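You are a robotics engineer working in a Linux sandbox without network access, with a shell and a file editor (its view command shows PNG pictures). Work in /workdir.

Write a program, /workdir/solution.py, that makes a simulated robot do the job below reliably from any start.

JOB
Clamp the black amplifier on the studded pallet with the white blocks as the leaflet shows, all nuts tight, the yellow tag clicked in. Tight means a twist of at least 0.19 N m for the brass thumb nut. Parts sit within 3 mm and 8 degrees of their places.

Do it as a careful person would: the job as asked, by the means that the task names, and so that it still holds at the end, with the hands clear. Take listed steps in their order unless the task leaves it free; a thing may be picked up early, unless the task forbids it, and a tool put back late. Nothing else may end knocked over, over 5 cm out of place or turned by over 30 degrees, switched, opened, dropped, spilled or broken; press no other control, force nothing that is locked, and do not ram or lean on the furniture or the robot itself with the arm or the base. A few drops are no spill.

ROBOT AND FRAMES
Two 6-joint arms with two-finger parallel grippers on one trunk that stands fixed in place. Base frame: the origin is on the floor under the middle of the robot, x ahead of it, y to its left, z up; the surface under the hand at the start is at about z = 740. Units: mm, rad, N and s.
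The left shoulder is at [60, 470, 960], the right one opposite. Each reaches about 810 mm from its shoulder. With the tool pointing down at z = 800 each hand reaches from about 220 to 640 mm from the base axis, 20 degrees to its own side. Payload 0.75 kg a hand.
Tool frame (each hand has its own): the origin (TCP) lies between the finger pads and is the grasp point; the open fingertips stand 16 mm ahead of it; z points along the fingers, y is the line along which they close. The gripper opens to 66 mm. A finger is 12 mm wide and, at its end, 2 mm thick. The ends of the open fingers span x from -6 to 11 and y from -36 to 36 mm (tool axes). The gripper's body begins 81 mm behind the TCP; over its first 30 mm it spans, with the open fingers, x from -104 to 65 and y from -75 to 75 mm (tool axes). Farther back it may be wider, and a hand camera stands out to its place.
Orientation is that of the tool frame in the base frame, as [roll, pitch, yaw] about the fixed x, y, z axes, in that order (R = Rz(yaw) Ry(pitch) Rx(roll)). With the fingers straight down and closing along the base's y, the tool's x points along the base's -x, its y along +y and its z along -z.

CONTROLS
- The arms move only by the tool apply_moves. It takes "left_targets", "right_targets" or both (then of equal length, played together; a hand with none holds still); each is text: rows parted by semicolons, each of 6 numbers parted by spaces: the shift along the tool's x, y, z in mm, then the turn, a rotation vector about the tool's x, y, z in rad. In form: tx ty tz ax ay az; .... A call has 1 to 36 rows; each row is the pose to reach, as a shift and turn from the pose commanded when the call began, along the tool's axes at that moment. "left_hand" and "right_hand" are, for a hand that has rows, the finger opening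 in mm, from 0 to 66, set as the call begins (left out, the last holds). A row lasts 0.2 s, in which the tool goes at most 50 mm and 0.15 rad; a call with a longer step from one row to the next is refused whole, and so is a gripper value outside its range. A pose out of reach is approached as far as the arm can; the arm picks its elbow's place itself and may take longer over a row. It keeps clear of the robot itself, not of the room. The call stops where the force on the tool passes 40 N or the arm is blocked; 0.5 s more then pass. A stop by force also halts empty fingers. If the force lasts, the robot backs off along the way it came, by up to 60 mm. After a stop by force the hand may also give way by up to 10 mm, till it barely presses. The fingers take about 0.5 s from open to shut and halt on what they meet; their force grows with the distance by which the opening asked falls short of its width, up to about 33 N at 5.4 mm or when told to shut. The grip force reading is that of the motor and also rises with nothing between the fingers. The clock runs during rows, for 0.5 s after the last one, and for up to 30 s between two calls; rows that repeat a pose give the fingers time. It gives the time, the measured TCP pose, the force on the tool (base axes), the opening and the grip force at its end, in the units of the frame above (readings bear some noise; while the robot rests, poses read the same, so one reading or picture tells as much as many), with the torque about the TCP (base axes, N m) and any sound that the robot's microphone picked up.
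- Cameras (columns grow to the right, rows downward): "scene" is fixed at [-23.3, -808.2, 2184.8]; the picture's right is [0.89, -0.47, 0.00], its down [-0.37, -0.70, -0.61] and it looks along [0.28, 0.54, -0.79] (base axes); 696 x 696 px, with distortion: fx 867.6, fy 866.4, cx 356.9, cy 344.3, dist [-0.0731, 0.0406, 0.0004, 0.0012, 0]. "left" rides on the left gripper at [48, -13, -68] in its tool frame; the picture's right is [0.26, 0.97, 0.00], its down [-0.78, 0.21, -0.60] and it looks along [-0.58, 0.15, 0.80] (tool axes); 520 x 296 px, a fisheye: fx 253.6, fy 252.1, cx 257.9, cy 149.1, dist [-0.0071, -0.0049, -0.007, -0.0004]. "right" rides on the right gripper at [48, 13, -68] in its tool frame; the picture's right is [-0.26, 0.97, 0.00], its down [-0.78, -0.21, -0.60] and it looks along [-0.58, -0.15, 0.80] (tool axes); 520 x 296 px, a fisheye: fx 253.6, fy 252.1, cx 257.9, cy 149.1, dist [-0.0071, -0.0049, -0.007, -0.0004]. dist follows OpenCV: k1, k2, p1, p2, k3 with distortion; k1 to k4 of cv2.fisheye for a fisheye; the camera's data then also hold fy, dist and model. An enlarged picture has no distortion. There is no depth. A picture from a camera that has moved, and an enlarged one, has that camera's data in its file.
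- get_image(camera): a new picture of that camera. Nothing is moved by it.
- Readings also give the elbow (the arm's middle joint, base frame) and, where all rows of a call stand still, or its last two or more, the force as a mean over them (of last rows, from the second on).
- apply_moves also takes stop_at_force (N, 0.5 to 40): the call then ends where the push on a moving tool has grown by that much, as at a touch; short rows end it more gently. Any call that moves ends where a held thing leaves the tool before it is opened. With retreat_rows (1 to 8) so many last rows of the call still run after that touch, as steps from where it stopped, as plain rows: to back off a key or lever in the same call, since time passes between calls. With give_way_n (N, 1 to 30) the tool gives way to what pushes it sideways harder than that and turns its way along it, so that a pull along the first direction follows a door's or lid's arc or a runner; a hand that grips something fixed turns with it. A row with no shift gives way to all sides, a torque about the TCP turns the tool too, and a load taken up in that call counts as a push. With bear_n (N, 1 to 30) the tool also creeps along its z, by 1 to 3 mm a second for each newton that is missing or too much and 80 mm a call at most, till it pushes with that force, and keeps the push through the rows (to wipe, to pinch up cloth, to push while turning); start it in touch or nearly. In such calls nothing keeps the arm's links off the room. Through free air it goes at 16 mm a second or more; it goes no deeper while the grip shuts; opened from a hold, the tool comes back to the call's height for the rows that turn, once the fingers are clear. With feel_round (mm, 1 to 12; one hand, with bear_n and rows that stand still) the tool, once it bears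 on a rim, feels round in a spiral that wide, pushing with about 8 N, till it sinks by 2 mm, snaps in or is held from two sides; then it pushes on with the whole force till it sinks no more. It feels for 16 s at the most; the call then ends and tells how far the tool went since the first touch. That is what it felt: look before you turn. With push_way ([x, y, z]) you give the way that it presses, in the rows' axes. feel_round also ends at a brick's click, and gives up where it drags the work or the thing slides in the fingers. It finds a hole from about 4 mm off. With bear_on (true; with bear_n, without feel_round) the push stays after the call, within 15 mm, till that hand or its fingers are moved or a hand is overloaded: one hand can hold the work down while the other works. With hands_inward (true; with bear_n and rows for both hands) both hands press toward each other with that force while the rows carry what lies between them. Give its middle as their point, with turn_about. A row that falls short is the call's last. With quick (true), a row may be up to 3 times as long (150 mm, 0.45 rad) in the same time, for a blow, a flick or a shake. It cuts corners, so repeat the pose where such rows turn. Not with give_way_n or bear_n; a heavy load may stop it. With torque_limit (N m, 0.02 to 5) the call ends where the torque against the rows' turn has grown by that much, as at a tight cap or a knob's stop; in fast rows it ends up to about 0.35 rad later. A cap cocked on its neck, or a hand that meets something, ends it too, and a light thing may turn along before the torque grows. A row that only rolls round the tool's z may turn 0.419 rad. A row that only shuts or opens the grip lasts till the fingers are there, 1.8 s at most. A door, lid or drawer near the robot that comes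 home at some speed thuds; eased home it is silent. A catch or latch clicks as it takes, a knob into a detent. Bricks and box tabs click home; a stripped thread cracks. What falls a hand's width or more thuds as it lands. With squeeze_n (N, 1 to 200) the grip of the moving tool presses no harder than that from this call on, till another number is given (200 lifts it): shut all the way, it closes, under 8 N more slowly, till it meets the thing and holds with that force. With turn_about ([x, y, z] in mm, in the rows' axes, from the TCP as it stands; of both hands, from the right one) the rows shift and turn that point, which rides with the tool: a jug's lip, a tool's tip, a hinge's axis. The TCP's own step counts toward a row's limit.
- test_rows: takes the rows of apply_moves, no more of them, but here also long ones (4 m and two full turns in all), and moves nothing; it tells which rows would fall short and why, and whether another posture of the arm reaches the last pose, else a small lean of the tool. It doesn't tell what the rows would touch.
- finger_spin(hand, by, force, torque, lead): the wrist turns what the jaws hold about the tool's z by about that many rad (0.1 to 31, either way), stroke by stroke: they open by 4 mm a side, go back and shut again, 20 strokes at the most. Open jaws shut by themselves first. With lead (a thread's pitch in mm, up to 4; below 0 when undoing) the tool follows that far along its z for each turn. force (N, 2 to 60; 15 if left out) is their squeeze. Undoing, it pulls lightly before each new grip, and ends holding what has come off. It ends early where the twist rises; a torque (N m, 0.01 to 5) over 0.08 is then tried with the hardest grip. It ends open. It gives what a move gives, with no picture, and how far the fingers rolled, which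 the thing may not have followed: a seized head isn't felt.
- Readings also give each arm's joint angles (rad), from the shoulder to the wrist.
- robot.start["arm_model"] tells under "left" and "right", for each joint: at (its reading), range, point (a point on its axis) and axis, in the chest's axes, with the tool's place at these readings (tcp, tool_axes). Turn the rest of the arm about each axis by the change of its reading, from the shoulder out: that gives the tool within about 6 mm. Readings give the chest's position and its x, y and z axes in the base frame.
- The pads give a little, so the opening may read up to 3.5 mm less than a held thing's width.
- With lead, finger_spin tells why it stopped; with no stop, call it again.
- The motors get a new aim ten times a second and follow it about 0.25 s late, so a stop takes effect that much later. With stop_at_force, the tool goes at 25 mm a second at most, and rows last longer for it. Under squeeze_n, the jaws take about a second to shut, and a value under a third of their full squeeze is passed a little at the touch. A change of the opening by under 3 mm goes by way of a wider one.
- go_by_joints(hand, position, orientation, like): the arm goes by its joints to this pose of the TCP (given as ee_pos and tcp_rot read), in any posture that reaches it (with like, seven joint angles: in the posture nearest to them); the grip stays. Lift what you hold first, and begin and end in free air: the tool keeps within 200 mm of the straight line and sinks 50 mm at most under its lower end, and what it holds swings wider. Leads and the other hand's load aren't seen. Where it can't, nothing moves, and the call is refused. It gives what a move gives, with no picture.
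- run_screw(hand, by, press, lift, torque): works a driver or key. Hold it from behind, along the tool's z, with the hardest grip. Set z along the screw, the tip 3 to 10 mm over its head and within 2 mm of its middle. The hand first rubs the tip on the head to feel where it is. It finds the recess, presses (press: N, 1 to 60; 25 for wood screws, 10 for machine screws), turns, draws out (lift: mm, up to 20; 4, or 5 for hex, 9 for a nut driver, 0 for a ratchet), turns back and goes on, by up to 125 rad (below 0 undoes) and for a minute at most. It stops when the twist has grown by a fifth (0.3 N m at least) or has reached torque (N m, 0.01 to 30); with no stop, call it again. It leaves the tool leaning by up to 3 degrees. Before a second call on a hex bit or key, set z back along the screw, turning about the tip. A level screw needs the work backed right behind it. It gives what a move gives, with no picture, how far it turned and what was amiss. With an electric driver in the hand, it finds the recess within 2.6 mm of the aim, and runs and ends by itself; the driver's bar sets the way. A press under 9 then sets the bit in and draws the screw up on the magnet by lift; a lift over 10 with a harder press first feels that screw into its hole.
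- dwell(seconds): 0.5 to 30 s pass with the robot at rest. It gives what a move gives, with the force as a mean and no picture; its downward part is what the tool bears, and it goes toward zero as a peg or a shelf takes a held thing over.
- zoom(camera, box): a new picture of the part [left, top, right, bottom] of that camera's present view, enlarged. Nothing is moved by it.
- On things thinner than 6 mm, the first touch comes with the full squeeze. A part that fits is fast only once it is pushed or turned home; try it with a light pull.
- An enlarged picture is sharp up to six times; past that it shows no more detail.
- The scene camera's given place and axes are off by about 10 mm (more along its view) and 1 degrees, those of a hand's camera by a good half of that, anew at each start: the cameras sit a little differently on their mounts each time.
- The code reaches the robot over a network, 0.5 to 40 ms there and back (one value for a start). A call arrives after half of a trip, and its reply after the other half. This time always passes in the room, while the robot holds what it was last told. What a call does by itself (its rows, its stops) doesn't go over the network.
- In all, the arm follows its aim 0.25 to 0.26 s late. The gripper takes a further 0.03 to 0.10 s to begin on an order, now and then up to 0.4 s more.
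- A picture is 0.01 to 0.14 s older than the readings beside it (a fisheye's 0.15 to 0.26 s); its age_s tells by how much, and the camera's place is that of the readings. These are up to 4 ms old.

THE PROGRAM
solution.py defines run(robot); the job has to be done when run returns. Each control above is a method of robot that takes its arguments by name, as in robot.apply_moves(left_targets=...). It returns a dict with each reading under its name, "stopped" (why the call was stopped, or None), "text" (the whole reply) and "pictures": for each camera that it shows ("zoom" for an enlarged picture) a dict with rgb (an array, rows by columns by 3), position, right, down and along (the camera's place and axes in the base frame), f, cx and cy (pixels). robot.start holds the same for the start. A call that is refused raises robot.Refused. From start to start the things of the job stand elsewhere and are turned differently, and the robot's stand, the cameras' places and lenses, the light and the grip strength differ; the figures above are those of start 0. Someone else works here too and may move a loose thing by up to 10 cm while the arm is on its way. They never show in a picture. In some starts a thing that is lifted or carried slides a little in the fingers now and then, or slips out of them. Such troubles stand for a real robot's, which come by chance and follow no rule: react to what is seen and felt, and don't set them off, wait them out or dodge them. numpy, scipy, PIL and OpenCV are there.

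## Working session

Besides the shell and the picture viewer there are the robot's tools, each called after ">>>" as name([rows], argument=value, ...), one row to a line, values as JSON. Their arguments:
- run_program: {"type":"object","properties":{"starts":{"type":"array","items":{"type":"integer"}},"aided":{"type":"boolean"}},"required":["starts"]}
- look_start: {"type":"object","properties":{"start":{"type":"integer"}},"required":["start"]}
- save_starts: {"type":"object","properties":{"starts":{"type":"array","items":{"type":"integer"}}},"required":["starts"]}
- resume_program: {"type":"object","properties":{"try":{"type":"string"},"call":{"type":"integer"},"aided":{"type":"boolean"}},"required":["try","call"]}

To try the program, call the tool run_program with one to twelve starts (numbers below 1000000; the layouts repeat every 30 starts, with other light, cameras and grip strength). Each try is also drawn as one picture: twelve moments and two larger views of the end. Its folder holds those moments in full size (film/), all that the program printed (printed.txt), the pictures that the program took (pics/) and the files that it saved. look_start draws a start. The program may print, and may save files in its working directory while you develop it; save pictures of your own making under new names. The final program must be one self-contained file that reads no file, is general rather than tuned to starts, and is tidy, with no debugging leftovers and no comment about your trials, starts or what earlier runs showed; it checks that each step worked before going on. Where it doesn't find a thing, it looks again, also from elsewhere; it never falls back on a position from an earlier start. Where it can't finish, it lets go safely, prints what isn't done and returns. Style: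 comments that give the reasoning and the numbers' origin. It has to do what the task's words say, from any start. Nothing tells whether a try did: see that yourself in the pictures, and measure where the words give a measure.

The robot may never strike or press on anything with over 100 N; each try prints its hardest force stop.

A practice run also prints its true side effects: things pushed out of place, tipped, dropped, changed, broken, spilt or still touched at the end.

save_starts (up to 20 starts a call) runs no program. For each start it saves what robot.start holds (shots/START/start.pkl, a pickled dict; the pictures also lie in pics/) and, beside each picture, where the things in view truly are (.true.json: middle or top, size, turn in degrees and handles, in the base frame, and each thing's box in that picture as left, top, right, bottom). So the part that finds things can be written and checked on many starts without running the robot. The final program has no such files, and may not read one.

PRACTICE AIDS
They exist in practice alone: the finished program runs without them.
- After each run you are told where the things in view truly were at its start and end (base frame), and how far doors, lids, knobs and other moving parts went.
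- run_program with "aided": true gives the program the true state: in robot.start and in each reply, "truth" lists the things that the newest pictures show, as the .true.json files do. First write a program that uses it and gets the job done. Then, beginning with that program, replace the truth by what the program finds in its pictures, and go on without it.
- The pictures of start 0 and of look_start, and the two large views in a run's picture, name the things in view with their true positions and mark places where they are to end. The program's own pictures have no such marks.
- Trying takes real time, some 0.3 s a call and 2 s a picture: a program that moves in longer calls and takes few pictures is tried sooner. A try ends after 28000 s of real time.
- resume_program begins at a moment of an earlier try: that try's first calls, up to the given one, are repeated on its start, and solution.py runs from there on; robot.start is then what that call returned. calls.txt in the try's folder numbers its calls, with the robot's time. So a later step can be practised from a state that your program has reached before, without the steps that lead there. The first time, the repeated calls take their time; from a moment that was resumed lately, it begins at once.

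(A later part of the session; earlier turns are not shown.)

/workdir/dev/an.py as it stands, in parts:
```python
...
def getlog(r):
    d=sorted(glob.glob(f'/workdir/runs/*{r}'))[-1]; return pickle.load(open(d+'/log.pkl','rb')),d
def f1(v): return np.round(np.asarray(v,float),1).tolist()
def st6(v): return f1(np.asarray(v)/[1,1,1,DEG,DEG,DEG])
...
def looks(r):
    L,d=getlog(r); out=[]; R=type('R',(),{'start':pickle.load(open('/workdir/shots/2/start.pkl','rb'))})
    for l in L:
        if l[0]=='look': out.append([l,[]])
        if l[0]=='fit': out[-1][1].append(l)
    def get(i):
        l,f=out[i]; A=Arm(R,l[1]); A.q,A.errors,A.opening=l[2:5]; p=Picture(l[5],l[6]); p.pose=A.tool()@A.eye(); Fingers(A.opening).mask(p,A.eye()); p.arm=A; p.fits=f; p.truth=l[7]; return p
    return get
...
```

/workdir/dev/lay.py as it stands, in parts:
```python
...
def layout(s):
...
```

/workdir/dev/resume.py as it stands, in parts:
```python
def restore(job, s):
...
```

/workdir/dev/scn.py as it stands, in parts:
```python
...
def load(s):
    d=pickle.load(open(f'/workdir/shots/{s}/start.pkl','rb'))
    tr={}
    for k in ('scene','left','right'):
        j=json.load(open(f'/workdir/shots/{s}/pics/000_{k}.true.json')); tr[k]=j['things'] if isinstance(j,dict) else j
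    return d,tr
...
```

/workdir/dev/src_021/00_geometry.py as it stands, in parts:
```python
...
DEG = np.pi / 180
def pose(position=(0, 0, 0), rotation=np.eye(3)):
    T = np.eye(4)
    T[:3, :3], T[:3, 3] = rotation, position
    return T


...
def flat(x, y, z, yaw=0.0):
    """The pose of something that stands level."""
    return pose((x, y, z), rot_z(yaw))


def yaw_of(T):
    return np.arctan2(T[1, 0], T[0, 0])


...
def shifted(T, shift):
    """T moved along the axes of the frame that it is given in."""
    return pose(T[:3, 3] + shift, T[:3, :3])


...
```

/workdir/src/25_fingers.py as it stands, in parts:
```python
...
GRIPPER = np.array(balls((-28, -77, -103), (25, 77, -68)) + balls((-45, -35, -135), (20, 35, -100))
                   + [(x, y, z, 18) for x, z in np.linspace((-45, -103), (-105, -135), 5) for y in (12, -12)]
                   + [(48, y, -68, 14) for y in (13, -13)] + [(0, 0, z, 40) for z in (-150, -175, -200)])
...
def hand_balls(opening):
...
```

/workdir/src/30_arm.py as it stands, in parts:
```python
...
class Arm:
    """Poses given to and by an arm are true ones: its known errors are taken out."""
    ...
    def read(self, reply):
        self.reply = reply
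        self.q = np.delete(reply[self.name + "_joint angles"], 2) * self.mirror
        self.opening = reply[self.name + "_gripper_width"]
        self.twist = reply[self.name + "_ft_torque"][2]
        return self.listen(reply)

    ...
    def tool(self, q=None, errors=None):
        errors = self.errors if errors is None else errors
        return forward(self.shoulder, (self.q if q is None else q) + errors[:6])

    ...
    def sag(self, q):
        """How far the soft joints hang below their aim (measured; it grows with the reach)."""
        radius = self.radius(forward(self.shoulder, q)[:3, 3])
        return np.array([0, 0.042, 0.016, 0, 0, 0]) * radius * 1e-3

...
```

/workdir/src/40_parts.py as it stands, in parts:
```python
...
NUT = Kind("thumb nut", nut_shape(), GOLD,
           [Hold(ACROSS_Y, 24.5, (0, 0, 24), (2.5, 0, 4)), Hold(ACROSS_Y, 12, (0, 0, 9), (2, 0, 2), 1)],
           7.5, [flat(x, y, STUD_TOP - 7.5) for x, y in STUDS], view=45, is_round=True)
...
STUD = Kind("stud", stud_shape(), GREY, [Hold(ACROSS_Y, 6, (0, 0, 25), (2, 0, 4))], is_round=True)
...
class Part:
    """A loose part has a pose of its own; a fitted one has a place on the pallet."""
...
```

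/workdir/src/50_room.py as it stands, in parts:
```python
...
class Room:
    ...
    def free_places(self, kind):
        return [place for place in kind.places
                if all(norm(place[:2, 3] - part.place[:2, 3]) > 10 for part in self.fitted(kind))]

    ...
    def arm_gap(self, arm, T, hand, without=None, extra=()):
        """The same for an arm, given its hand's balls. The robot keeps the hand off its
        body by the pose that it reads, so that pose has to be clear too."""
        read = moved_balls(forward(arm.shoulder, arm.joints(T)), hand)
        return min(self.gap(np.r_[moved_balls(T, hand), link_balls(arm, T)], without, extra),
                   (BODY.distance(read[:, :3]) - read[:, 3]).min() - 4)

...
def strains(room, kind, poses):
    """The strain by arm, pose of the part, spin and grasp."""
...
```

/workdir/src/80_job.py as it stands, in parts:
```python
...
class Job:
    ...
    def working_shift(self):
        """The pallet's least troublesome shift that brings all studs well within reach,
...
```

```bash
cd /workdir/dev; cat resume.py; python an2.py 023_start72 | cut -c1-900
```

```text
def restore(job, s):
    room=job.room
    for a,e,g in zip(job.arms,s['errors'],s['green']): a.errors,a.green=np.array(e),np.array(g)
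    room.table=s['table']; room.set_table(*s['edges']); room.set_leaflet(np.eye(4)); room.leaflet=(room.leaflet[0],np.array(s['leaflet']))
    room.parts=[]
    for p in s['parts']:
        part=Part([k for k in STEPS if k.name==p[0]][0],np.array(p[1]),None if p[2] is None else np.array(p[2]))
        if part.kind in (NUT,TAG): part.done=part.seated=p[3]
        room.parts.append(part)
    room.set_pallet(np.array(s['pallet'])); job.home=np.array(s['home'])
023_start72 
#0 t=233 c100 p49 rest l [317, 322]>[366, 23] ln0  
  !! a blue rest isn't where it was
#1 t=252 c107 p50 
#2 t=257 c110 p52 rest l [377, 316]>[366, 23] ln0   <load 0.92 [0, 0, -1, 0, 0, 0]> entry=2.3(-0.4,-0.3) home=-1.0(-0.5,-0.1) FIT[0.4, 0.7, -1.1]0d 0.97
#3 t=295 c129 p56 rest l [590, 65]>[308, -122] ln45 wait 
#4 t=309 c132 p57 rest l [591, 64]>[279, -25] ln22 wait  <load 0.82 [2, -3, 1, -1, -2, 1]>
  !! there is no room to put the blue rest down
#5 t=347 c148 p60  <load 0.93 [0, 0, 1, 1, 1, 0]>
#6 t=367 c159 p62 rest r [281, -125]>[279, -25] ln15 wait  <load 0.88 [0, 1, -1, 0, 0, 0]>
#7 t=417 c181 p66 rest l [280, -25]>[354, 158] ln0   <load 0.86 [0, 0, 0, 0, 0, 0]> entry=1.4(-0.6,-0.4) home=-0.3(-0.9,0.2) FIT[-0.2, -0.8, -1.0]0d 0.97
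#8 t=459 c201 p70 amplifier l [510, 330]>[360, 90] ln0   <load 0.98 [0, 0, 1, 0, 1, 0]> entry=1.2(0.9,-0.3) home=0.2(0.4,0.1) FIT[-0.0, -0.0, 0.1]0d 0.88
#9 t=493 c223 p74 block r [466, -162]>[320, 45] ln8   <load 0.97 [1, -1, 1, -2, 0, 0]> entry=35.6(-0.6,-1.5) pressed=35.9(0.7,-0.2) {[-0.2, 4.4, -31.7]} felt=3.8(1.5,-4.9) home=4.5(1.2,-3.6) cam=4.6(0.3,-2.6) {[0.3, 0.6, 0.0]} felt home=4.8(0.8,-3.6) pressed home=4.2(0.7,-3.8) <load 0.97 [0, -1, 0, -3, 0, 1]> entry=36.7(-1.2,-3.2) pressed=36.5(-1.3,-3.0) {[0.3, 3.0, 0.0]} felt=36.8(-1.9,-6.0) <load 0.93 [0, 0, 0, 0, 0, 0]> entry=36.4(-1.0,-3.0) pressed=36.3(-0.4,-3.4) {[0.8, 4.3, 0.0]} felt=37.1(-2.4,-7.1) <load 0.93 [0, 0, 0, 0, 0, 0]> entry=36.3(-1.4,-3.3) pressed=36.1(-1.4,-2.3) {[0.0, 3.6, 0.0]} felt=37.0(-1.0,-7.1)
  !! the white block doesn't go into its place
#10 t=663 c288 p80  <load 0.94 [1, 1, -1, 2, -1, -1]>
#11 t=681 c298 p82 block r [304, -322]>[322, 39] ln8   <load 0.97 [-1, -1, 1, -2, 1, 1]> entry=36.4(-2.0,-2.0) pressed=35.6(-0.8,-1.7) {[0.6, 4.1, 0.0]} felt=36.9(-1.4,-6.4) <load 0.97 [0, 0, 0, 0, 0, 0]> entry=36.3(-1.4,-2.6) pressed=36.4(-1.3,-2.7) {[0.5, 3.6, 0.0]} felt=36.4(-2.0,-6.3) <load 0.95 [0, 0, 0, 0, 0, 0]> entry=36.6(-1.9,-3.1) pressed=36.4(-0.9,-2.4) {[0.5, 3.3, 0.0]} felt=36.2(-1.7,-5.9) <load 0.95 [0, 0, 0, 0, 0, 0]> entry=36.4(-0.2,-3.6) pressed=36.2(-1.1,-3.0) {[0.8, 3.5, 0.0]} felt=36.1(-1.9,-6.5)
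  !! the white block doesn't go into its place
#12 t=832 c359 p88  <load 0.93 [1, 1, -1, 1, -1, -1]>
#13 t=850 c368 p90 block r [568, -124]>[323, 39] ln8   <load 0.98 [1, -1, 3, -1, 1, 0]>
  !! the white block doesn't go into its place
#14 t=875 c382 p93  <load 0.99 [0, 0, 0, 0, 0, 0]>
#15 t=896 c392 p95 block r [264, -136]>[322, 40] ln8   <load 0.94 [0, 0, 0, 2, 0, 0]> entry=27.2(-0.2,0.3) home=0.7(-0.9,-0.3) FIT[0.2, -0.4, -0.3]1d 0.97
#16 t=942 c416 p99 block r [414, -106]>[280, -27] ln8 wait  <load 0.9 [-1, 2, 0, 1, 0, 1]>
#17 t=981 c437 p103 block l [280, -27]>[399, 135] ln0   <load 0.97 [-1, -2, 1, -1, 2, 0]> entry=32.8(-2.5,0.2) pressed=32.8(-2.3,0.4) {[-3.4, 0.8, -19.3]} felt=13.9(0.7,-0.2) home=1.4(-0.1,-0.1) FIT[-0.3, 0.0, -0.6]1d 0.98
#18 t=1033 c464 p107 block l [324, -106]>[474, 284] ln15 wait  <load 0.93 [1, 0, 6, 0, 0, 0]>
#19 t=1069 c485 p111 block l [474, 283]>[407, 51] ln0   <load 0.93 [0, 0, 0, 0, 0, 0]> entry=27.6(-0.1,0.3) home=0.1(0.1,-0.3) FIT[0.3, 0.6, -0.3]0d 0.95
#20 t=1112 c509 p115 block r [528, -354]>[324, -106] ln45 wait  <load 0.97 [1, 1, 1, 0, -1, 0]>
#21 t=1163 c532 p119 block l [325, -105]>[312, 126] ln15   <load 0.98 [0, 1, 2, -1, 0, 0]> entry=26.6(0.0,0.2) home=1.2(-0.9,-0.0) FIT[0.5, 0.3, 0.4]1d 0.95
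#22 t=1207 c553 p123 nut r [311, -240]>[314, 43] ln0   <load 0.81 [-1, 0, 0, 0, 1, 0]> entry=0.3(-0.6,0.3) FIT[0.0, 0.0, 1.1]0d 0.81
#23 t=1249 c575 p127  <nut 0.91 [-0.1, -0.4, -0.2]> s24.5 <nut 0.91 [0.1, -0.6, -0.1]> s23.7 <nut 0.93 [-0.1, -0.6, 0.0]> s22.8 <nut 0.9 [0.0, -0.6, -0.1]> s22.0 <nut 0.92 [0.1, -0.5, -0.1]> s21.2 <nut 0.92 [0.1, -0.5, -0.0]> s20.4 <nut 0.95 [-0.0, -0.6, -0.0]> s19.5 <nut 0.93 [-0.1, -0.5, -0.1]> s18.7!-1.0 <nut 0.92 [-0.0, -0.5, -0.1]> s18.5!-2.5 <nut 0.93 [-0.1, -0.6, -0.0]> s18.5!-2.5 FIT[0.0, -0.2, 0.0]1d 0.86
#24 t=1403 c662 p138 nut r [447, -236]>[411, 53] ln15  
#25 t=1424 c670 p140 nut r [454, -246]>[411, 53] ln15   <load 0.9 [1, 1, 1, -1, 2, 0]> entry=1.4(0.8,-0.7) home=-0.0(0.6,-0.5) FIT[-0.1, 0.2, -0.0]0d 0.85
#26 t=1458 c693 p144  <nut 0.88 [-0.4, -0.3, 0.3]> s24.5 <nut 0.89 [-0.3, -0.6, 0.5]> s23.7 <nut 0.9 [-0.3, -0.5, 0.4]> s22.8 <nut 0.89 [-0.3, -0.5, 0.4]> s22.0 <nut 0.93 [-0.3, -0.5, 0.5]> s21.2 <nut 0.91 [-0.3, -0.5, 0.3]> s20.4 <nut 0.88 [-0.2, -0.5, 0.3]> s19.5 <nut 0.84 [-0.4, -0.5, 0.2]> s18.7!-1.2 <nut 0.86 [-0.3, -0.5, 0.4]> s18.5!-2.5 <nut 0.88 [-0.3, -0.5, 0.2]> s18.5!-2.6 FIT[-0.3, 0.1, 0.3]1d 0.87
#27 t=1616 c786 p155 nut r [540, -249]>[302, 131] ln22   <load 0.92 [-1, 0, 1, -1, 1, 0]> <load 0.85 [0, 0, 0, 0, 0, 0]> entry=-0.1(0.1,0.5) FIT[0.2, 0.2, -0.3]1d 0.76
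#28 t=1666 c814 p160  <nut 0.9 [0.1, -0.3, -0.2]> s24.5 <nut 0.92 [0.2, -0.4, -0.1]> s23.7 <nut 0.89 [0.3, -0.5, -0.0]> s22.8 <nut 0.92 [0.1, -0.5, -0.1]> s22.0 <nut 0.92 [0.1, -0.4, -0.0]> s21.2 <nut 0.93 [0.2, -0.5, -0.0]> s20.4 <nut 0.94 [0.3, -0.5, -0.0]> s19.5 <nut 0.94 [0.3, -0.5, -0.0]> s18.7!-1.2 <nut 0.93 [0.3, -0.5, 0.1]> s18.5!-2.0 <nut 0.93 [0.3, -0.5, 0.1]> s18.4!-2.6 FIT[0.1, 0.1, -0.6]0d 0.87
#29 t=1823 c900 p171 nut r [479, -289]>[287, -83] ln0 wait  <load 0.82 [1, 0, 1, 0, -1, 0]>
#30 t=1870 c926 p175 nut l [287, -83]>[398, 147] ln8   <load 0.92 [1, 0, 0, 1, 2, 0]> entry=1.9(-0.2,-0.0) home=-0.1(-0.4,-0.5) FIT[-0.1, -0.2, -0.8]0d 0.91
#31 t=1913 c950 p179  <nut 0.89 [-0.1, -0.4, 0.2]> s24.5 <nut 0.93 [-0.1, -0.5, 0.2]> s23.7 <nut 0.91 [-0.1, -0.5, 0.3]> s22.8 <nut 0.92 [-0.2, -0.5, 0.2]> s22.0 <nut 0.94 [-0.1, -0.7, 0.4]> s21.2 <nut 0.93 [-0.1, -0.7, 0.4]> s20.4 <nut 0.95 [-0.2, -0.6, 0.4]> s19.5 <nut 0.95 [-0.1, -0.6, 0.4]> s18.7!-1.4 <nut 0.91 [-0.2, -0.5, 0.2]> s18.5!-2.3 <nut 0.94 [-0.2, -0.6, 0.4]> s18.5!-2.3 FIT[-0.3, -0.1, 0.6]1d 0.88
#32 t=2066 c1038 p190 tag l [667, 253]>[419, 217] ln15   <load 0.97 [1, 1, 1, 0, 0, 0]> entry=1.5(-1.1,0.2) home=0.7(-1.3,0.1) <click 8 0 777.4> <click 12 0 776.9> <click 16 0 776.9> <click 22 0 777.2> FIT[-1.3, -0.1, -0.2]1d 0.83
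#33 t=2110 c1067 p194  {heard: snap} <click 8 0 785.2> <click 12 0 785.2> <click 16 0 785.2> <click 22 0 785.2> FIT[0.2, 0.1, -0.0]0d 0.90
  !! the tag doesn't click in
#34 t=2135 c1086 p196  <click 8 0 784.9> <click 12 0 784.4> <click 16 0 784.4> <click 22 0 784.4> FIT[0.5, 0.1, -0.3]1d 0.85
#35 t=2155 c1102 p198 
```

```bash
cd /workdir/dev; python an2.py 023_start60 | cut -c1-1300
```

```text
023_start60 
#0 t=221 c95 p46 rest l [297, 348]>[387, 175] ln0  
  !! a blue rest isn't where it was
#1 t=242 c102 p47 
#2 t=252 c107 p50 rest l [303, 427]>[387, 175] ln0   <load 0.84 [0, -1, -2, 0, 0, -1]> entry=2.6(-0.8,-0.6) home=-1.4(-0.5,-0.0) FIT[-0.1, -0.6, -2.4]0d 0.97
#3 t=288 c124 p54 rest l [242, 361]>[344, 304] ln22 wait  <load 0.9 [-1, -1, -1, 1, 0, 0]>
#4 t=325 c144 p58 rest l [344, 304]>[375, 39] ln0   <load 0.8 [1, -1, -2, 0, 0, 0]> entry=2.6(-0.3,-0.4) home=-2.2(-0.4,-0.6) FIT[0.1, 0.2, -1.8]1d 0.99
#5 t=364 c165 p62 amplifier l [535, 384]>[381, 108] ln8   <load 0.89 [1, 0, -1, 0, 0, 0]> entry=5.1(-0.9,-0.6) home=5.1(-0.6,-0.2) {[-1.7, 0.0, -5.5]} felt home=0.1(1.0,0.3) FIT[-0.2, -0.6, -0.8]1d 0.79
#6 t=414 c189 p66 block r [403, -215]>[334, 69] ln15   <load 0.95 [-1, 0, -1, 0, 0, 0]> entry=27.7(0.6,-0.6) home=11.7(-1.0,-1.1) cam=11.3(-0.6,-0.9) {[-0.1, 1.3, -11.0]} felt home=0.5(-1.1,-2.1) FIT[0.0, -0.1, -0.2]1d 1.00
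#7 t=472 c214 p70 block r [339, -147]>[270, -70] ln0 wait  <load 0.99 [1, 1, 1, 0, 0, 0]>
#8 t=507 c234 p74 block l [270, -71]>[429, 148] ln0   <load 0.88 [0, 1, -1, 1, 0, 0]> entry=32.1(-0.7,0.5) pressed=31.5(-0.3,-0.1) {[0.1, -0.1, 0.0]} felt=-0.1(0.7,-0.4) FIT[0.3, -0.0, -0.5]2d 0.86
#9 t=572 c260 p78 block r [574, -119]>[270, -70] ln15 wait  <load 1.0 [-1, 0, 0, 0, 0, 0]>
#10 t=620 c282 p82 block l [271, -70]>[421, 64] ln0   <load 0.8 [0, -1, 0, 0, 0, 0]> entry=26.1(0.6,-0.4) home=-1.2(0.3,0.0) FIT[0.0, 0.4, -0.5]0d 0.93
#11 t=662 c304 p86 block r [599, -186]>[300, -70] ln22 wait  <load 1.0 [-1, 1, 0, -1, 0, 0]>
#12 t=711 c326 p90 block l [301, -70]>[342, 157] ln8   <load 0.96 [0, 0, 2, -1, -1, 0]> entry=25.6(1.1,0.6) home=1.5(0.4,0.3) FIT[0.3, 0.2, 1.3]2d 0.84
#13 t=758 c351 p94 nut r [469, -143]>[329, 74] ln8   <load 0.92 [-1, 0, 0, 0, 0, 0]> entry=1.4(0.6,0.4) home=1.4(0.8,0.3) FIT[-0.2, -0.2, 0.3]0d 0.87
#14 t=798 c371 p98  <nut 0.88 [-0.2, -0.3, -0.5]> s24.5 <nut 0.88 [-0.2, -0.2, -0.9]> s23.7 <nut 0.86 [-0.1, -0.3, -1.0]> s22.8 <nut 0.89 [-0.1, -0.3, -0.9]> s22.0 <nut 0.85 [-0.1, -0.3, -0.8]> s21.2 <nut 0.86 [-0.1, -0.3, -0.9]> s20.4 <nut 0.86 [-0.2, -0.3, -0.9]> s19.5 <nut 0.87 [-0.1, -0.3, -0.8]> s18.7!0.3 <nut 0.89 [-0.1, -0.3, -0.9]> s18.3 <nut 0.93 [-0.2, -0.3, -0.7]> s18.1 <nut 0.89 [-0.1, -0.2, -0.8]> s18.0!-2.3 FIT[-0.2, -0.4, -0.7]1d 0.79
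#15 t=978 c473 p110 nut r [408, -144]>[422, 66] ln22   <load 0.95 [0, 1, -1, -1, 2, 0]> entry=7.4(-0.1,-0.0) pressed=-0.1(4.3,5.3) FIT[0.3, 0.1, -0.9]0d 0.94
#16 t=1026 c499 p114  <nut 0.82 [-0.3, 0.1, 0.3]> s24.5 <nut 0.85 [-0.1, -0.0, 0.4]> s23.7 <nut 0.81 [-0.2, -0.1, 0.4]> s22.8 <nut 0.79 [-0.0, 0.1, 0.5]> s22.0 <nut 0.86 [-0.0, 0.2, 0.5]> s21.2 <nut 0.83 [-0.1, -0.1, 0.4]> s20.4 <nut 0.87 [0.0, -0.1, 0.5]> s19.5 <nut 0.82 [-0.0, -0.0, 0.4]> s18.7!-0.2 <nut 0.86 [-0.0, 0.1, 0.5]> s18.3!-2.2 <nut 0.84 [-0.1, 0.1, 0.5]> s18.3 <nut 0.86 [-0.0, 0.2, 0.5]> s18.2!-2.3 <nut 0.8 [-0.1, -0.0, 0.4]> s18.1 <nut 0.71 [-0.0, 0.0, 0.3]> s18.0 <nut 0.74 [-0.1, 0.2, 0.4]> s17.9!-2.1 <nut 0.8 [-0.1, 0.1, 0.8]> s17.8 <nut 0.74 [-0.0, 0.1, 0.2]> s17.7
  !! a nut doesn't get tight
#17 t=1255 c639 p130  <nut 0.8 [-0.3, 0.4, 0.2]> s17.6!-2.1 <nut 0.79 [-0.0, 0.3, 0.4]> s17.5 <nut 0.74 [-0.1, 0.4, 0.5]> s17.5 <nut 0.73 [-0.0, 0.4, 0.4]> s17.5 <nut 0.76 [-0.0, 0.1, 0.3]> s17.5 <nut 0.74 [-0.1, 0.3, 0.5]> s17.5!-2.1 FIT[-0.6, -0.3, 0.0]1d 0.75
#18 t=1336 c696 p137 nut l [573, 21]>[428, 155] ln30   <load 0.9 [0, 0, 0, 1, 1, 0]>
  !! the thumb nut doesn't go into its place
#19 t=1363 c710 p140  <load 0.88 [0, 0, 0, -1, -2, 0]>
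#20 t=1384 c719 p142 nut l [562, 193]>[426, 153] ln0   <load 0.8 [1, 0, -1, 0, 0, 0]> entry=1.2(0.0,-0.5) home=-1.2(-0.3,-0.2) FIT[-0.2, -0.0, -1.7]0d 0.65
#21 t=1419 c743 p146  <nut 0.84 [-0.2, -0.0, 0.3]> s24.5 <nut 0.81 [0.1, -0.1, 0.2]> s23.7 <nut 0.78 [0.3, -0.2, 0.2]> s22.8 <nut 0.85 [0.3, -0.1, 0.3]> s22.0 <nut 0.83 [0.2, -0.2, 0.4]> s21.2 <nut 0.82 [0.1, -0.1, 0.4]> s20.4 <nut 0.85 [0.3, -0.0, 0.4]> s19.5 <nut 0.85 [0.0, -0.1, 0.4]> s18.7!-0.4 <nut 0.85 [0.1, 0.0, 0.4]> s18.4 <nut 0.82 [0.2, 0.0, 0.2]> s18.3 <nut 0.83 [0.1, 0.0, 0.4]> s18.1 <nut 0.74 [0.1, 0.1, 0.3]> s18.0 <nut 0.73 [0.3, 0.1, 0.3]> s17.9!-2.2 <nut 0.83 [0.1, 0.1, 0.6]> s17.9 <nut 0.72 [0.3, 0.2, 0.3]> s17.8!-1.5w14.4
  !! the fingers have slipped off a nut
#22 t=1616 c861 p161  <nut 0.84 [0.0, 0.2, 0.3]> s17.8!-2.2 <nut 0.88 [-0.0, 0.2, 0.7]> s17.7 <nut 0.75 [0.1, 0.2, 0.6]> s17.6!-2.2 <nut 0.83 [-0.2, 0.3, 0.7]> s17.5 <nut 0.71 [0.2, 0.2, 0.4]> s17.5 <nut 0.77 [0.2, 0.2, 0.5]> s17.5!-2.5 <nut 0.86 [-0.0, 0.2, 0.7]> s17.5 <nut 0.77 [0.3, 0.2, 0.4]> s17.5 <nut 0.83 [0.0, 0.2, 0.6]> s17.5!-2.2 <nut 0.89 [-0.1, 0.4, 0.6]> s17.5 <nut 0.77 [0.2, 0.2, 0.5]> s17.5!-0.4w0.1
  !! the fingers have slipped off a nut
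#23 t=1746 c954 p172  <nut 0.75 [0.7, 0.1, -0.0]> s17.5!-2.2 <nut 0.77 [-0.0, 0.0, 0.7]> s17.5 <nut 0.76 [0.1, 0.3, 0.4]> s17.5 <nut 0.73 [-0.1, 0.1, 0.7]> s17.5 <nut 0.86 [-0.2, 0.3, 0.7]> s17.5 <nut 0.79 [0.2, 0.1, 0.3]> s17.5 <nut 0.71 [-0.0, 0.2, 0.5]> s17.5 <nut 0.74 [0.1, 0.2, 0.5]> s17.5!-2.5 <nut 0.79 [-0.0, 0.2, 0.7]> s17.5 <nut 0.77 [0.1, 0.2, 0.4]> s17.5 <nut 0.81 [-0.1, 0.2, 0.7]> s17.5 <nut 0.83 [-0.0, 0.2, 0.7]> s17.5 <nut 0.76 [0.1, 0.2, 0.4]> s17.5 <nut 0.76 [0.1, 0.2, 0.6]> s17.5 <nut 0.8 [-0.2, 0.4, 0.6]> s17.5!-2.1 <nut 0.75 [-0.0, 0.2, 0.7]> s17.5
  !! a nut doesn't get tight
#24 t=1940 c1085 p188  <nut 0.82 [-0.3, 0.3, 0.4]> s17.5 <nut 0.72 [-0.1, 0.2, 0.6]> s17.5 <nut 0.76 [-0.1, 0.3, 0.7]> s17.5 <nut 0.72 [0.1, 0.2, 0.5]> s17.5 <nut 0.81 [-0.1, 0.2, 0.7]> s17.5 <nut 0.69 [-0.0, 0.3, 0.5]> s17.5 <nut 0.77 [0.2, 0.2, 0.4]> s17.5 <nut 0.8 [0.2, 0.1, 0.6]> s17.5!-2.1 <nut 0.73 [0.1, 0.3, 0.4]> s17.5 <nut 0.7 [0.2, 0.2, 0.6]> s17.5 <nut 0.68 [-0.0, 0.3, 0.5]> s17.5 <nut 0.66 [-0.1, 0.4, 0.5]> s17.5 <nut 0.76 [0.1, 0.1, 0.6]> s17.5 <nut 0.7 [-0.0, 0.1, 0.5]> s17.5 <nut 0.7 [0.2, 0.3, 0.5]> s17.5 <nut 0.71 [0.2, 0.3, 0.5]> s17.5
  !! a nut doesn't get tight
#25 t=2138 c1217 p204  <nut 0.82 [-0.1, 0.3, 0.3]> s17.5!-2.1 <nut 0.75 [0.1, 0.2, 0.4]> s17.5 <nut 0.86 [-0.3, 0.3, 0.6]> s17.5 <nut 0.7 [0.0, 0.4, 0.5]> s17.5!-2.1 FIT[0.1, 0.2, 0.4]0d 0.80
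#26 t=2190 c1254 p209 nut r [598, -57]>[328, 166] ln30   <load 0.96 [-1, 0, 0, -1, 1, 0]> entry=8.5(-0.8,-1.2) pressed=1.9(2.9,5.1) home=-0.6(1.8,2.4) FIT[-0.1, -0.3, -0.1]1d 0.91
#27 t=2238 c1280 p213  <nut 0.87 [0.4, -0.6, -0.7]> s24.5 <nut 0.85 [0.4, -0.5, -0.7]> s23.7 <nut 0.87 [0.4, -0.4, -0.7]> s22.8 <nut 0.85 [0.3, -0.5, -0.7]> s22.0 <nut 0.84 [0.3, -0.5, -0.7]> s21.2 <nut 0.85 [0.2, -0.7, -0.7]> s20.4 <nut 0.83 [0.5, -0.5, -0.7]> s19.5 <nut 0.85 [0.4, -0.4, -0.7]> s18.7!0.4 <nut 0.84 [0.5, -0.5, -0.6]> s18.2!-2.2 <nut 0.85 [0.4, -0.5, -0.5]> s18.2 <nut 0.83 [0.4, -0.5, -0.4]> s18.1 <nut 0.86 [0.3, -0.6, -0.6]> s18.0 <nut 0.88 [0.3, -0.4, -0.4]> s17.8 <nut 0.83 [0.4, -0.4, -0.4]> s17.7!-2.1 <nut 0.85 [0.3, -0.5, -0.3]> s17.7!-2.1 FIT[0.3, -0.1, 0.0]0d 0.78
#28 t=2458 c1407 p229 
```

```bash
cd /workdir/dev; cat an.py | head -70; cat lay.py | head -30; cat > t40.py <<'EOF'
from an import *
exec(open('resume.py').read())
import types
L,d=getlog('023_start66')
s=[l for l in L if l[0]=='step'][0][3]
from lay import layout
room=layout(6)
J=Job.__new__(Job); J.room=room; J.arms=room.arms
restore(J,s)
shift=J.working_shift(); print(shift)
studs = [Part(STUD, room.pallet @ flat(*place[:2, 3], 0)) for place in room.free_places(NUT)]
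print(len(STUD.grasps))
for h in studs:
    cost = strains(room, STUD, np.array([h.T, shifted(h.T, 1.3 * shift)]))
    print(np.isfinite(cost).sum((2,3)))
    cost=cost.sum(1)
    for a, s_, g in sorted(np.argwhere(np.isfinite(cost)), key=lambda index: cost[tuple(index)])[:3]:
        arm, grasp = room.arms[a], STUD.spins[s_] @ STUD.grasps[g]
        print(a,s_,g,room.arm_gap(arm,h.T@grasp,hand_balls(22),h,[(STUD.shape,h.T)]),room.arm_gap(arm,shifted(h.T@grasp,1.3*shift),GRIPPER))
EOF
timeout 100 python t40.py; grep -n "def stud_shape" -A6 ../src/10_shapes.py; cat ../src/25_fingers.py
```

```text
from lib import *
import sys
def getlog(r):
    d=sorted(glob.glob(f'/workdir/runs/*{r}'))[-1]; return pickle.load(open(d+'/log.pkl','rb')),d
def f1(v): return np.round(np.asarray(v,float),1).tolist()
def st6(v): return f1(np.asarray(v)/[1,1,1,DEG,DEG,DEG])
def report(r,frm=0,to=10**9,fits=True):
    L,d=getlog(r); nl=-1; step=-1; line=''
    for l in L:
        k=l[0]
        if k=='look': nl+=1
        if k=='step': step+=1
        if not frm<=step<=to and k not in('cal',): continue
        if k=='cal': print('cal',f1(l[1][24:27]),round(l[2]),l[3])
        elif k=='step': line+=f"\n#{step} t={max(l[1],l[2]):.0f} call {l[3]['ncall']} parts {len(l[3]['parts'])} "
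        elif k=='move': line+=f"{l[1]} {l[2]} {f1(l[3][:2,3])}->{f1(l[5][:2,3])} lean {180-tilt_of(l[3]@l[4])/DEG:.0f} {'last' if l[6] else 'wait'} "
        elif k=='look' and fits: line+=f" [{nl}]"
        elif k=='fit' and fits: line+=f" {(l[1] or ['pal'])[0].split()[-1][:3]}{l[3]/max(l[4],1):.2f}"
        elif k=='route' and (l[2]<0 or l[3]>3): line+=f" route({l[2]:.0f},{l[3]})"
        elif k=='lower': line+=f"\n     {l[2]} h={l[3]:.1f} {st6(l[4])}"
        elif k=='fitted': line+=f"\n     fitted {st6(l[2])} {l[3]:.2f}"
        elif k=='stroke': line+=f"\n     stroke h={l[1]:.1f} {l[2]} M={l[3]} q={l[4]:.2f} w={l[5]} {str(l[6] or '')[:30]}"
        elif k=='wrench': line+=f" ({l[1]},{l[2]*1000:.0f},{l[3]:.3f})"
        elif k=='forget': line+=f" FORGET {l[1]}"
        elif k=='trouble': line+=f"\n  !! {l[1]}"
        elif k=='note': line+=" <"+" ".join(str(x) for x in l[1:])+">"
        elif k=='play':
            t=[x for x in l[5]['text'].split('\n') if not x.startswith(('left_','right_','chest','clock')) and 'joints allow' not in x]
            if t and not (l[4].keys()&{'torque_limit'}): line+=' {'+' | '.join(t)[:200]+'}'
    print(line)
SHP={k.name:k.shape for k in STEPS}
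def looks(r):
    L,d=getlog(r); out=[]; R=type('R',(),{'start':pickle.load(open('/workdir/shots/2/start.pkl','rb'))})
    for l in L:
        if l[0]=='look': out.append([l,[]])
        if l[0]=='fit': out[-1][1].append(l)
    def get(i):
        l,f=out[i]; A=Arm(R,l[1]); A.q,A.errors,A.opening=l[2:5]; p=Picture(l[5],l[6]); p.pose=A.tool()@A.eye(); Fingers(A.opening).mask(p,A.eye()); p.arm=A; p.fits=f; p.truth=l[7]; return p
    return get
def over(p,scale=1.5,all=False):
    best={}
    for i,f in enumerate(p.fits):
        k=(f[1] or ['pal'])[0]; key=i if all else (k,*(f[5][:3,3]//25))
        if key not in best or f[3]/max(f[4],1)>best[key][0]: best[key]=(f[3]/max(f[4],1),SHP.get(k,PALLET),f[2])
    return draw(p,[b[1:] for b in best.values()],scale)
if __name__=='__main__':
    a=sys.argv
    if a[1]=='pic':
        g=looks(a[2]); grid([over(g(int(i)),1.5 if g(int(i)).lens else .85) for i in a[3:]],2 if len(a)<8 else 3)
    else: report(a[1],*[int(x) for x in a[2:]])
from scn import *
from debug import log
import builtins
EDGES={0:(198,-290),1:(198,-390),2:(198,-390),3:(198,-490),4:(248,-490),5:(248,-290),6:(248,-340),7:(248,-390),8:(248,-390),9:(248,-290),10:(248,-340),11:(298,-390),12:(198,-390),13:(248,-390),14:(248,-490),15:(248,-440),16:(248,-340),17:(248,-440),18:(198,-290),19:(198,-440),20:(248,-390),21:(198,-290),22:(248,-340),23:(248,-440),24:(198,-390),25:(248,-440),26:(198,-390),27:(198,-490),28:(198,-390),29:(198,-290)}
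KINDS={'rest':REST,'amplifier':AMPLIFIER,'block':BLOCK,'nut':NUT,'tag':TAG}
def tpose(t):
    T=flat(t['centre'][0],t['centre'][1],t['foot_top_z'][0],t['yaw']*DEG)
    return T@flat(-7,0,12) if 'pallet' in t['name'] else T
def layout(s):
    d,tr=load(s); R=type('R',(),{'start':d}); room=Room([Arm(R,'left'),Arm(R,'right')])
    f,r=EDGES[s]; room.set_table(f,r,r+780); seen={}
    for k in tr:
        for t in tr[k]: seen[(t['name'],*t['centre'])]=t
    for t in seen.values():
        if 'pallet' in t['name']: room.set_pallet(tpose(t))
        if 'leaflet' in t['name']: room.set_leaflet(flat(*t['centre'][:2],740,t['yaw']*DEG+np.pi/2)@flat(-96,0,0))
        for k in KINDS:
            if k in t['name']: room.parts.append(Part(KINDS[k],tpose(t)))
    return room
if __name__=='__main__':
    for s in range(30):
        room=layout(s); print(s,len(room.parts),len(room.furniture),end='; ')
[-45.  10.   0.]
96
[[0 0]
 [0 0]]
[[0 0]
 [0 0]]
[[0 0]
 [0 0]]
[[0 0]
 [0 0]]
157:def stud_shape():
158-    shape = Shape(cylinders=[(0, 0, 3, 0, STUD_TOP)])
159-    shape.circle((0, 0, STUD_TOP), 3)
160-    return shape
161-
162-
163-def rest_shape():
# ---------------------------------------------------------------------------
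# The hand's shape.
# ---------------------------------------------------------------------------

OPEN, FINGER_TIP = 66.0, 16.0
PAD = 3.0               # the fingertips' middle, along the tool's x


class Fingers:
    """Both fingers at an opening, in the tool's frame (measured in the hand's pictures).

    Each is a wedge: 9.8 mm wide and 2 mm thick at its tip, and growing from there.
    """

    def __init__(self, opening):
        self.inner = opening / 2 + 0.1

    def section(self, back):
        """Low and high x, inner and outer |y| at so many mm behind the tip."""
        return -1.9 - 0.355 * back, 7.9 + 0.2 * back, self.inner + 0.1 * back, self.inner + 2.06 + 0.437 * back

    def edges(self, eye):
        """Their outline, in the form of Shape.edges."""
        rows = []
        for s in (1, -1):
            def corner(back, i, j):
                section = self.section(back)
                return np.array([section[i], s * section[j], FINGER_TIP - back])
            for a, b, inward in ((corner(0, 0, 2) + (1.5, 0, 0), corner(0, 1, 2) - (1.5, 0, 0), (0, 0, -1)),
                                 (corner(2, 0, 2), corner(45, 0, 2), (1, 0, 0)),
                                 (corner(2, 1, 3), corner(30, 1, 3), (0, -s, 0))):
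                rows += [[*point, *(b - a) / norm(b - a), *inward, LIGHT, -1] for point in np.linspace(a, b, 14)]
        return np.array(rows)

    def mask(self, picture, eye):
        """Strike the fingers and their knuckles from the picture's open part."""
        for s in (1, -1):
            for backs in zip(range(0, 70, 10), range(10, 80, 10)):
                corners = []
                for back in backs:
                    x0, x1, y0, y1 = self.section(back)
                    knuckle = np.clip(back - 30, 0, 14)
                    corners += [(x, s * y, FINGER_TIP + 0.5 - back) for x in np.linspace(x0 - 0.6, x1 + 0.6, 3)
                                for y in np.linspace(y0 - 0.6, y1 + 0.6 + 1.6 * knuckle, 4)]
                points = apply(inv(eye), corners)
                points[:, 2] = np.maximum(points[:, 2], 5)
                cv2.fillConvexPoly(picture.open, cv2.convexHull(picture.project(points).astype(np.int32)), 0)


def balls(low, high, radius=16.0):
    """Balls (x, y, z, radius) that fill a box and stand some mm out of it."""
    low, high = np.array(low) + 8, np.array(high) - 8
    lines = [np.linspace(a, b, int((b - a) / 20) + 2) for a, b in zip(low, high)]
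    return [(*centre, radius) for centre in itertools.product(*lines)]


# The gripper behind its fingers, as seen in the scene camera: rail, motor, the
# bracket on one side, the camera on the other, and the wrist.
GRIPPER = np.array(balls((-28, -77, -103), (25, 77, -68)) + balls((-45, -35, -135), (20, 35, -100))
                   + [(x, y, z, 18) for x, z in np.linspace((-45, -103), (-105, -135), 5) for y in (12, -12)]
                   + [(48, y, -68, 14) for y in (13, -13)] + [(0, 0, z, 40) for z in (-150, -175, -200)])


@functools.lru_cache
def hand_balls(opening):
    fingers = []
    for back in (0, 3, 6, 10, 14, 19, 24, 30, 37, 45, 54, 64):
        x0, x1, y0, y1 = Fingers(opening).section(back)
        fingers += [(x, s * y, FINGER_TIP - back, 0.06 * back) for x in np.linspace(x0, x1, 3 + back // 12)
                    for y in np.linspace(y0, y1 + (6 if back > 40 else 0), 2 + back // 25) for s in (1, -1)]
    return np.vstack([fingers, GRIPPER])


def moved_balls(T, some):
    return np.c_[apply(T, some[:, :3]), some[:, 3]]


def backed(T, distance):
    """The tool drawn back along its fingers."""
    return shifted(T, -distance * T[:3, 2])
```

```bash
cd /workdir/dev; cat pl.py; python - <<'EOF'
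from an import *
L,d=getlog('023_start72'); step=-1
R=type('R',(),{'start':pickle.load(open('/workdir/shots/2/start.pkl','rb'))})
A={n:Arm(R,n) for n in('left','right')}
n=0
for l in L:
    if l[0]=='step':
        step+=1
        for a,e in zip(A.values(),l[3]['errors']): a.errors=e
    if step==11:
        if l[0]=='play':
            a=A[l[1]]; T=a.tool(l[3]); n+=1
            t=[x for x in l[5]['text'].split('\n') if not x.startswith(('left_','right_','chest','clock'))]
            print(l[1][0],f1(T[:3,3]),'lead',np.round((l[2]+a.sag(l[3])-l[3])*1e3).astype(int).tolist(),'q',np.round(l[3],2).tolist(),l[5][l[1]+'_wrist_force'],l[4],str(t)[:150])
            if n>28: break
        elif l[0] in('lower',): print('   ',l[2],round(l[3],1),st6(l[4]))
        elif l[0]=='look': print('  look')
EOF
```

```text
from an import *
def plays(r,st,a=0,b=999):
    L,d=getlog(r); step=-1; n=0
    for l in L:
        if l[0]=='step': step+=1; n=0
        if step!=st: continue
        if l[0]=='play':
            n+=1
            if a<=n<=b:
                s=l[1]; R=l[5]; t=[x for x in R['text'].split('\n') if not x.startswith(('left_','right_','chest','clock')) and 'joints allow' not in x]
                print(n,'t',R['clock'],'q',l[3],'e',((l[2]-l[3])*1e3).round().astype(int),R[s+'_ee_pos'],'F',R[s+'_wrist_force'],'w',R[s+'_gripper_width'],'j3',R[s+'_joint angles'][2],' '.join(t)[:200])
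        elif l[0]=='lower' and a<=n<=b: print('   ',l[2],round(l[3],1),st6(l[4]))
if __name__=='__main__': plays(sys.argv[1],*[int(x) for x in sys.argv[2:]])
r [315.8, -327.1, 815.5] lead [-3, 9, 2, 6, 0, -11] q [0.45, 0.2, 2.24, 0.12, 0.78, -2.44] [0.5, 0.4, 2.5] {} ["right joints allow a turn about the tool's z of: [5.411, -0.524]"]
r [315.4, -327.3, 815.3] lead [-3, 9, 1, 6, 0, -11] q [0.45, 0.2, 2.24, 0.12, 0.78, -2.44] [0.2, 0.3, 2.3] {} ["right joints allow a turn about the tool's z of: [5.411, -0.524]"]
  look
r [310.4, -329.9, 785.7] lead [-6, 12, -2, 8, 2, -10] q [0.45, 0.28, 2.28, 0.14, 0.66, -2.45] [1.1, 0.7, 0.8] {} ["right joints allow a turn about the tool's z of: [5.411, -0.524]"]
r [310.9, -329.6, 784.5] lead [-5, 7, -8, 6, 0, -4] q [0.45, 0.28, 2.27, 0.14, 0.67, -2.46] [-4.2, -0.5, 1.3] {} ["right joints allow a turn about the tool's z of: [5.411, -0.524]"]
r [312.8, -328.5, 786.4] lead [-3, -10, -5, 1, -2, 8] q [0.44, 0.28, 2.27, 0.15, 0.67, -2.46] [-1.0, -0.5, -3.4] {} ["right joints allow a turn about the tool's z of: [5.411, -0.524]"]
  look
r [309.5, -327.7, 762.9] lead [5, 8, 5, -1, -1, -6] q [0.45, 0.35, 2.28, 0.16, 0.59, -2.47] [0.8, -0.1, 2.2] {} ["right joints allow a turn about the tool's z of: [5.411, -0.524]"]
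r [309.2, -327.5, 762.6] lead [3, 8, 3, 0, 3, -6] q [0.46, 0.35, 2.28, 0.16, 0.59, -2.47] [1.4, 0.0, 5.6] {} ["right joints allow a turn about the tool's z of: [5.411, -0.524]"]
r [309.8, -327.9, 801.5] lead [3, -5, -8, 3, 4, 5] q [0.46, 0.22, 2.27, 0.13, 0.71, -2.44] [0.5, -0.4, -2.8] {} ["right joints allow a turn about the tool's z of: [5.411, -0.524]"]
r [314.0, -77.0, 824.5] lead [5, 12, -6, -2, -3, 10] q [1.01, 0.56, 1.56, -0.04, 0.98, 0.1] [-2.1, -4.7, 0.6] {} ["right joints allow a turn about the tool's z of: [2.967, -3.142]"]
r [315.3, 37.5, 819.9] lead [4, 14, 1, 0, -4, 7] q [1.14, 0.88, 1.0, -0.12, 1.18, 1.12] [-0.7, -4.7, 0.6] {} ["right joints allow a turn about the tool's z of: [1.92, -4.189]"]
  look
r [316.2, 38.8, 806.3] lead [6, 11, 9, -7, -4, 9] q [1.15, 0.89, 1.03, -0.15, 1.12, 1.17] [0.3, 0.9, 1.0] {} ["right joints allow a turn about the tool's z of: [1.745, -4.189]"]
r [317.1, 39.0, 806.2] lead [4, 11, 12, 2, -4, 1] q [1.16, 0.89, 1.03, -0.17, 1.12, 1.18] [0.9, 0.3, 3.4] {} ["right joints allow a turn about the tool's z of: [1.745, -4.189]"]
r [316.8, 38.3, 805.4] lead [-3, 12, 12, 2, -4, -6] q [1.16, 0.89, 1.03, -0.16, 1.12, 1.18] [-0.7, -1.9, 5.3] {} ["right joints allow a turn about the tool's z of: [1.745, -4.189]"]
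r [316.9, 38.9, 806.0] lead [5, 12, 16, 1, -4, -4] q [1.16, 0.89, 1.03, -0.16, 1.12, 1.18] [1.5, 2.6, 5.8] {} ["right joints allow a turn about the tool's z of: [1.745, -4.189]"]
r [316.9, 39.0, 805.7] lead [6, 14, 15, 1, 0, -4] q [1.16, 0.89, 1.03, -0.16, 1.12, 1.18] [2.5, 5.4, 7.4] {} ["right joints allow a turn about the tool's z of: [1.745, -4.189]"]
r [317.9, 40.3, 805.9] lead [5, 27, 12, 1, -10, 2] q [1.16, 0.89, 1.03, -0.16, 1.11, 1.18] [-0.1, -1.0, 10.6] {} ["right joints allow a turn about the tool's z of: [1.745, -4.189]"]
    entry 36.4 [-2.0, -2.0, -36.4, -0.7, 0.4, 0.2]
r [316.7, 40.0, 805.2] lead [0, 23, 11, 5, 12, 2] q [1.16, 0.88, 1.04, -0.16, 1.1, 1.18] [3.8, 6.7, 8.7] {} ["right joints allow a turn about the tool's z of: [1.745, -4.189]"]
    pressed 35.6 [-0.8, -1.7, -35.6, -0.8, 0.2, 0.2]
r [317.4, 44.7, 806.4] lead [-2, -3, 67, 1, -28, -3] q [1.16, 0.91, 0.98, -0.16, 1.14, 1.18] [1.3, 2.9, 12.5] {'bear_n': 8, 'feel_round': 3, 'push_way': [0.1752175382744273, -0.010701408976328831, 0.9844715811677708]} ["right joints allow a turn about the tool's z of: [1.745, -4.189]", 'the right tool went since the first touch: [0.6, 4.1, 0.0]']
    felt 36.9 [-1.4, -6.4, -36.9, -0.4, -0.1, 0.8]
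r [316.7, 42.9, 805.7] lead [0, -21, -14, 2, 11, -2] q [1.16, 0.91, 0.98, -0.16, 1.15, 1.18] [3.4, 7.1, 1.0] {} ["right joints allow a turn about the tool's z of: [1.745, -4.189]"]
r [314.2, 37.7, 811.8] lead [-5, -12, 0, -5, 2, -1] q [1.16, 0.88, 1.03, -0.16, 1.14, 1.17] [3.7, 8.4, -1.5] {} ["right joints allow a turn about the tool's z of: [1.745, -4.189]"]
  look
r [315.9, 38.5, 807.2] lead [2, 16, 4, -6, -1, 3] q [1.16, 0.88, 1.03, -0.16, 1.12, 1.18] [0.3, -0.8, 1.5] {} ["right joints allow a turn about the tool's z of: [1.745, -4.189]"]
r [316.2, 39.7, 806.1] lead [4, 15, -2, -5, 1, 1] q [1.16, 0.89, 1.03, -0.16, 1.12, 1.18] [-0.7, -2.2, 0.8] {} ["right joints allow a turn about the tool's z of: [1.745, -4.189]"]
r [315.7, 39.6, 806.1] lead [2, 16, 9, -1, 1, 3] q [1.16, 0.89, 1.03, -0.17, 1.12, 1.18] [-0.4, -0.7, 3.5] {} ["right joints allow a turn about the tool's z of: [1.745, -4.189]"]
r [316.2, 39.7, 806.1] lead [-4, 17, 11, 0, 3, 3] q [1.16, 0.89, 1.03, -0.16, 1.12, 1.18] [1.3, 4.7, 6.9] {} ["right joints allow a turn about the tool's z of: [1.745, -4.189]"]
r [315.9, 39.2, 805.5] lead [-4, 18, 11, 0, 4, 3] q [1.16, 0.89, 1.03, -0.16, 1.12, 1.18] [2.5, 5.9, 7.2] {} ["right joints allow a turn about the tool's z of: [1.745, -4.189]"]
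r [317.0, 40.9, 805.7] lead [1, 26, 12, -1, -9, 3] q [1.16, 0.89, 1.03, -0.16, 1.11, 1.18] [-0.3, -1.2, 10.1] {} ["right joints allow a turn about the tool's z of: [1.745, -4.189]"]
    entry 36.3 [-1.4, -2.6, -36.3, -0.8, 0.4, 0.1]
r [316.9, 41.1, 805.8] lead [2, 22, 16, 3, 10, 0] q [1.16, 0.89, 1.03, -0.16, 1.1, 1.18] [2.7, 5.4, 9.2] {} ["right joints allow a turn about the tool's z of: [1.745, -4.189]"]
    pressed 36.4 [-1.3, -2.7, -36.4, -1.0, 0.0, 0.4]
r [317.5, 44.7, 805.8] lead [0, -9, 78, 1, -40, -1] q [1.16, 0.92, 0.97, -0.16, 1.16, 1.18] [0.9, 2.4, 8.7] {'bear_n': 8, 'feel_round': 3, 'push_way': [0.1746064820025158, -0.013676477067912583, 0.9845433105850225]} ["right joints allow a turn about the tool's z of: [1.745, -4.189]", 'the right tool went since the first touch: [0.5, 3.6, 0.0]']
    felt 36.4 [-2.0, -6.3, -36.4, -0.1, -0.3, 0.8]
r [316.0, 43.4, 805.9] lead [0, -19, -17, -3, 15, 1] q [1.16, 0.92, 0.97, -0.15, 1.16, 1.18] [3.1, 5.4, 0.8] {} ["right joints allow a turn about the tool's z of: [1.745, -4.189]"]
```

```bash
cd /workdir/dev; python - <<'EOF'
from an import *
g=looks('023_start72')
for i in (76,77,84,85,92,97):
    p=g(i); print(i,p.arm.name,f1(p.arm.tool()[:3,3]))
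    for f in p.fits:
        T=p.pose@f[2]; print('   ',f[1],f3 if 0 else f'{f[3]}/{f[4]}',f1(T[:3,3]),round(yaw_of(T)/DEG,1),'tilt',f1(T[2,:2]/DEG),'exp',f1((p.pose@f[5])[:3,3]))
    for t in p.truth:
        if 'pallet' in t['name'] or 'block' in t['name']: print('      true',t['name'],t['centre'],t['yaw'],t['foot_top_z'])
EOF
python an.py pic 023_start72 76 84 92 97
```

```text
76 right [310.5, 44.7, 820.4]
    ['white block'] 146/150 [316.0, 45.6, 799.9] -84.8 tilt [-0.8, -1.4] exp [316.6, 46.5, 799.1]
    [] 137/180 [360.2, 87.4, 750.9] 95.3 tilt [1.1, -0.6] exp [360.0, 90.8, 752.3]
      true studded pallet [364.0, 98.0, 762.0] 95.0 [740.0, 784.0]
      true white clamp block [533.0, -356.0, 749.0] -51.0 [740.0, 758.0]
      true white clamp block [308.0, -325.0, 749.0] 73.0 [740.0, 758.0]
      true white clamp block [571.0, -127.0, 749.0] -103.0 [740.0, 758.0]
      true white clamp block [322.0, 46.0, 808.0] -85.0 [798.0, 817.0]
77 right [313.2, 40.2, 813.1]
    ['white block'] 147/152 [318.8, 41.5, 792.7] -83.8 tilt [-1.4, -2.6] exp [319.4, 41.2, 792.7]
    [] 127/165 [360.4, 85.2, 750.2] 95.9 tilt [0.9, -0.7] exp [360.2, 87.4, 752.3]
      true studded pallet [363.0, 96.0, 762.0] 95.0 [740.0, 784.0]
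      true white clamp block [533.0, -356.0, 749.0] -51.0 [740.0, 758.0]
      true white clamp block [308.0, -325.0, 749.0] 73.0 [740.0, 758.0]
      true white clamp block [571.0, -127.0, 749.0] -103.0 [740.0, 758.0]
      true white clamp block [325.0, 42.0, 801.0] -85.0 [791.0, 810.0]
84 right [315.3, 37.5, 819.9]
    ['white block'] 145/149 [320.5, 38.7, 799.4] -83.1 tilt [-0.8, -1.7] exp [321.3, 37.7, 798.5]
    [] 126/176 [361.2, 85.6, 750.5] 95.9 tilt [0.8, -0.7] exp [360.7, 85.4, 752.3]
      true studded pallet [363.0, 96.0, 762.0] 95.0 [740.0, 784.0]
      true white clamp block [533.0, -356.0, 749.0] -51.0 [740.0, 758.0]
      true white clamp block [326.0, 39.0, 807.0] -84.0 [798.0, 816.0]
      true white clamp block [571.0, -127.0, 749.0] -103.0 [740.0, 758.0]
      true white clamp block [328.0, -105.0, 749.0] -30.0 [740.0, 758.0]
85 right [314.2, 37.7, 811.8]
    ['white block'] 144/149 [320.1, 38.8, 791.6] -83.8 tilt [-0.8, 0.3] exp [320.1, 38.8, 791.6]
    [] 119/160 [360.7, 85.8, 750.3] 96.0 tilt [0.8, -0.7] exp [361.2, 85.6, 752.3]
      true studded pallet [363.0, 96.0, 762.0] 95.0 [740.0, 784.0]
      true white clamp block [533.0, -356.0, 749.0] -51.0 [740.0, 758.0]
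      true white clamp block [326.0, 39.0, 799.0] -85.0 [789.0, 808.0]
      true white clamp block [571.0, -127.0, 749.0] -103.0 [740.0, 758.0]
      true white clamp block [328.0, -105.0, 749.0] -30.0 [740.0, 758.0]
92 right [313.9, 37.5, 817.8]
    ['white block'] 145/148 [319.3, 38.4, 801.2] -83.3 tilt [-0.6, -1.2] exp [320.0, 39.3, 798.6]
    [] 131/175 [361.3, 85.8, 750.2] 95.9 tilt [0.8, -0.7] exp [361.9, 84.9, 752.3]
      true studded pallet [363.0, 96.0, 762.0] 95.0 [740.0, 784.0]
      true white clamp block [533.0, -356.0, 749.0] -51.0 [740.0, 758.0]
      true white clamp block [419.0, -106.0, 749.0] -30.0 [740.0, 758.0]
      true white clamp block [324.0, 39.0, 809.0] -84.0 [800.0, 818.0]
      true white clamp block [328.0, -105.0, 749.0] -30.0 [740.0, 758.0]
97 right [309.7, 38.6, 819.4]
    ['white block'] 145/155 [322.7, 39.9, 799.4] -84.1 tilt [0.3, 2.2] exp [322.2, 40.2, 799.3]
    [] 119/129 [359.0, 88.6, 751.9] 95.3 tilt [0.0, -0.0] exp [361.3, 85.8, 752.3]
      true studded pallet [363.0, 96.0, 762.0] 95.0 [740.0, 784.0]
      true white clamp block [533.0, -356.0, 749.0] -51.0 [740.0, 758.0]
      true white clamp block [419.0, -106.0, 749.0] -30.0 [740.0, 758.0]
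      true white clamp block [327.0, 41.0, 808.0] -84.0 [799.0, 817.0]
      true white clamp block [328.0, -105.0, 749.0] -30.0 [740.0, 758.0]
```

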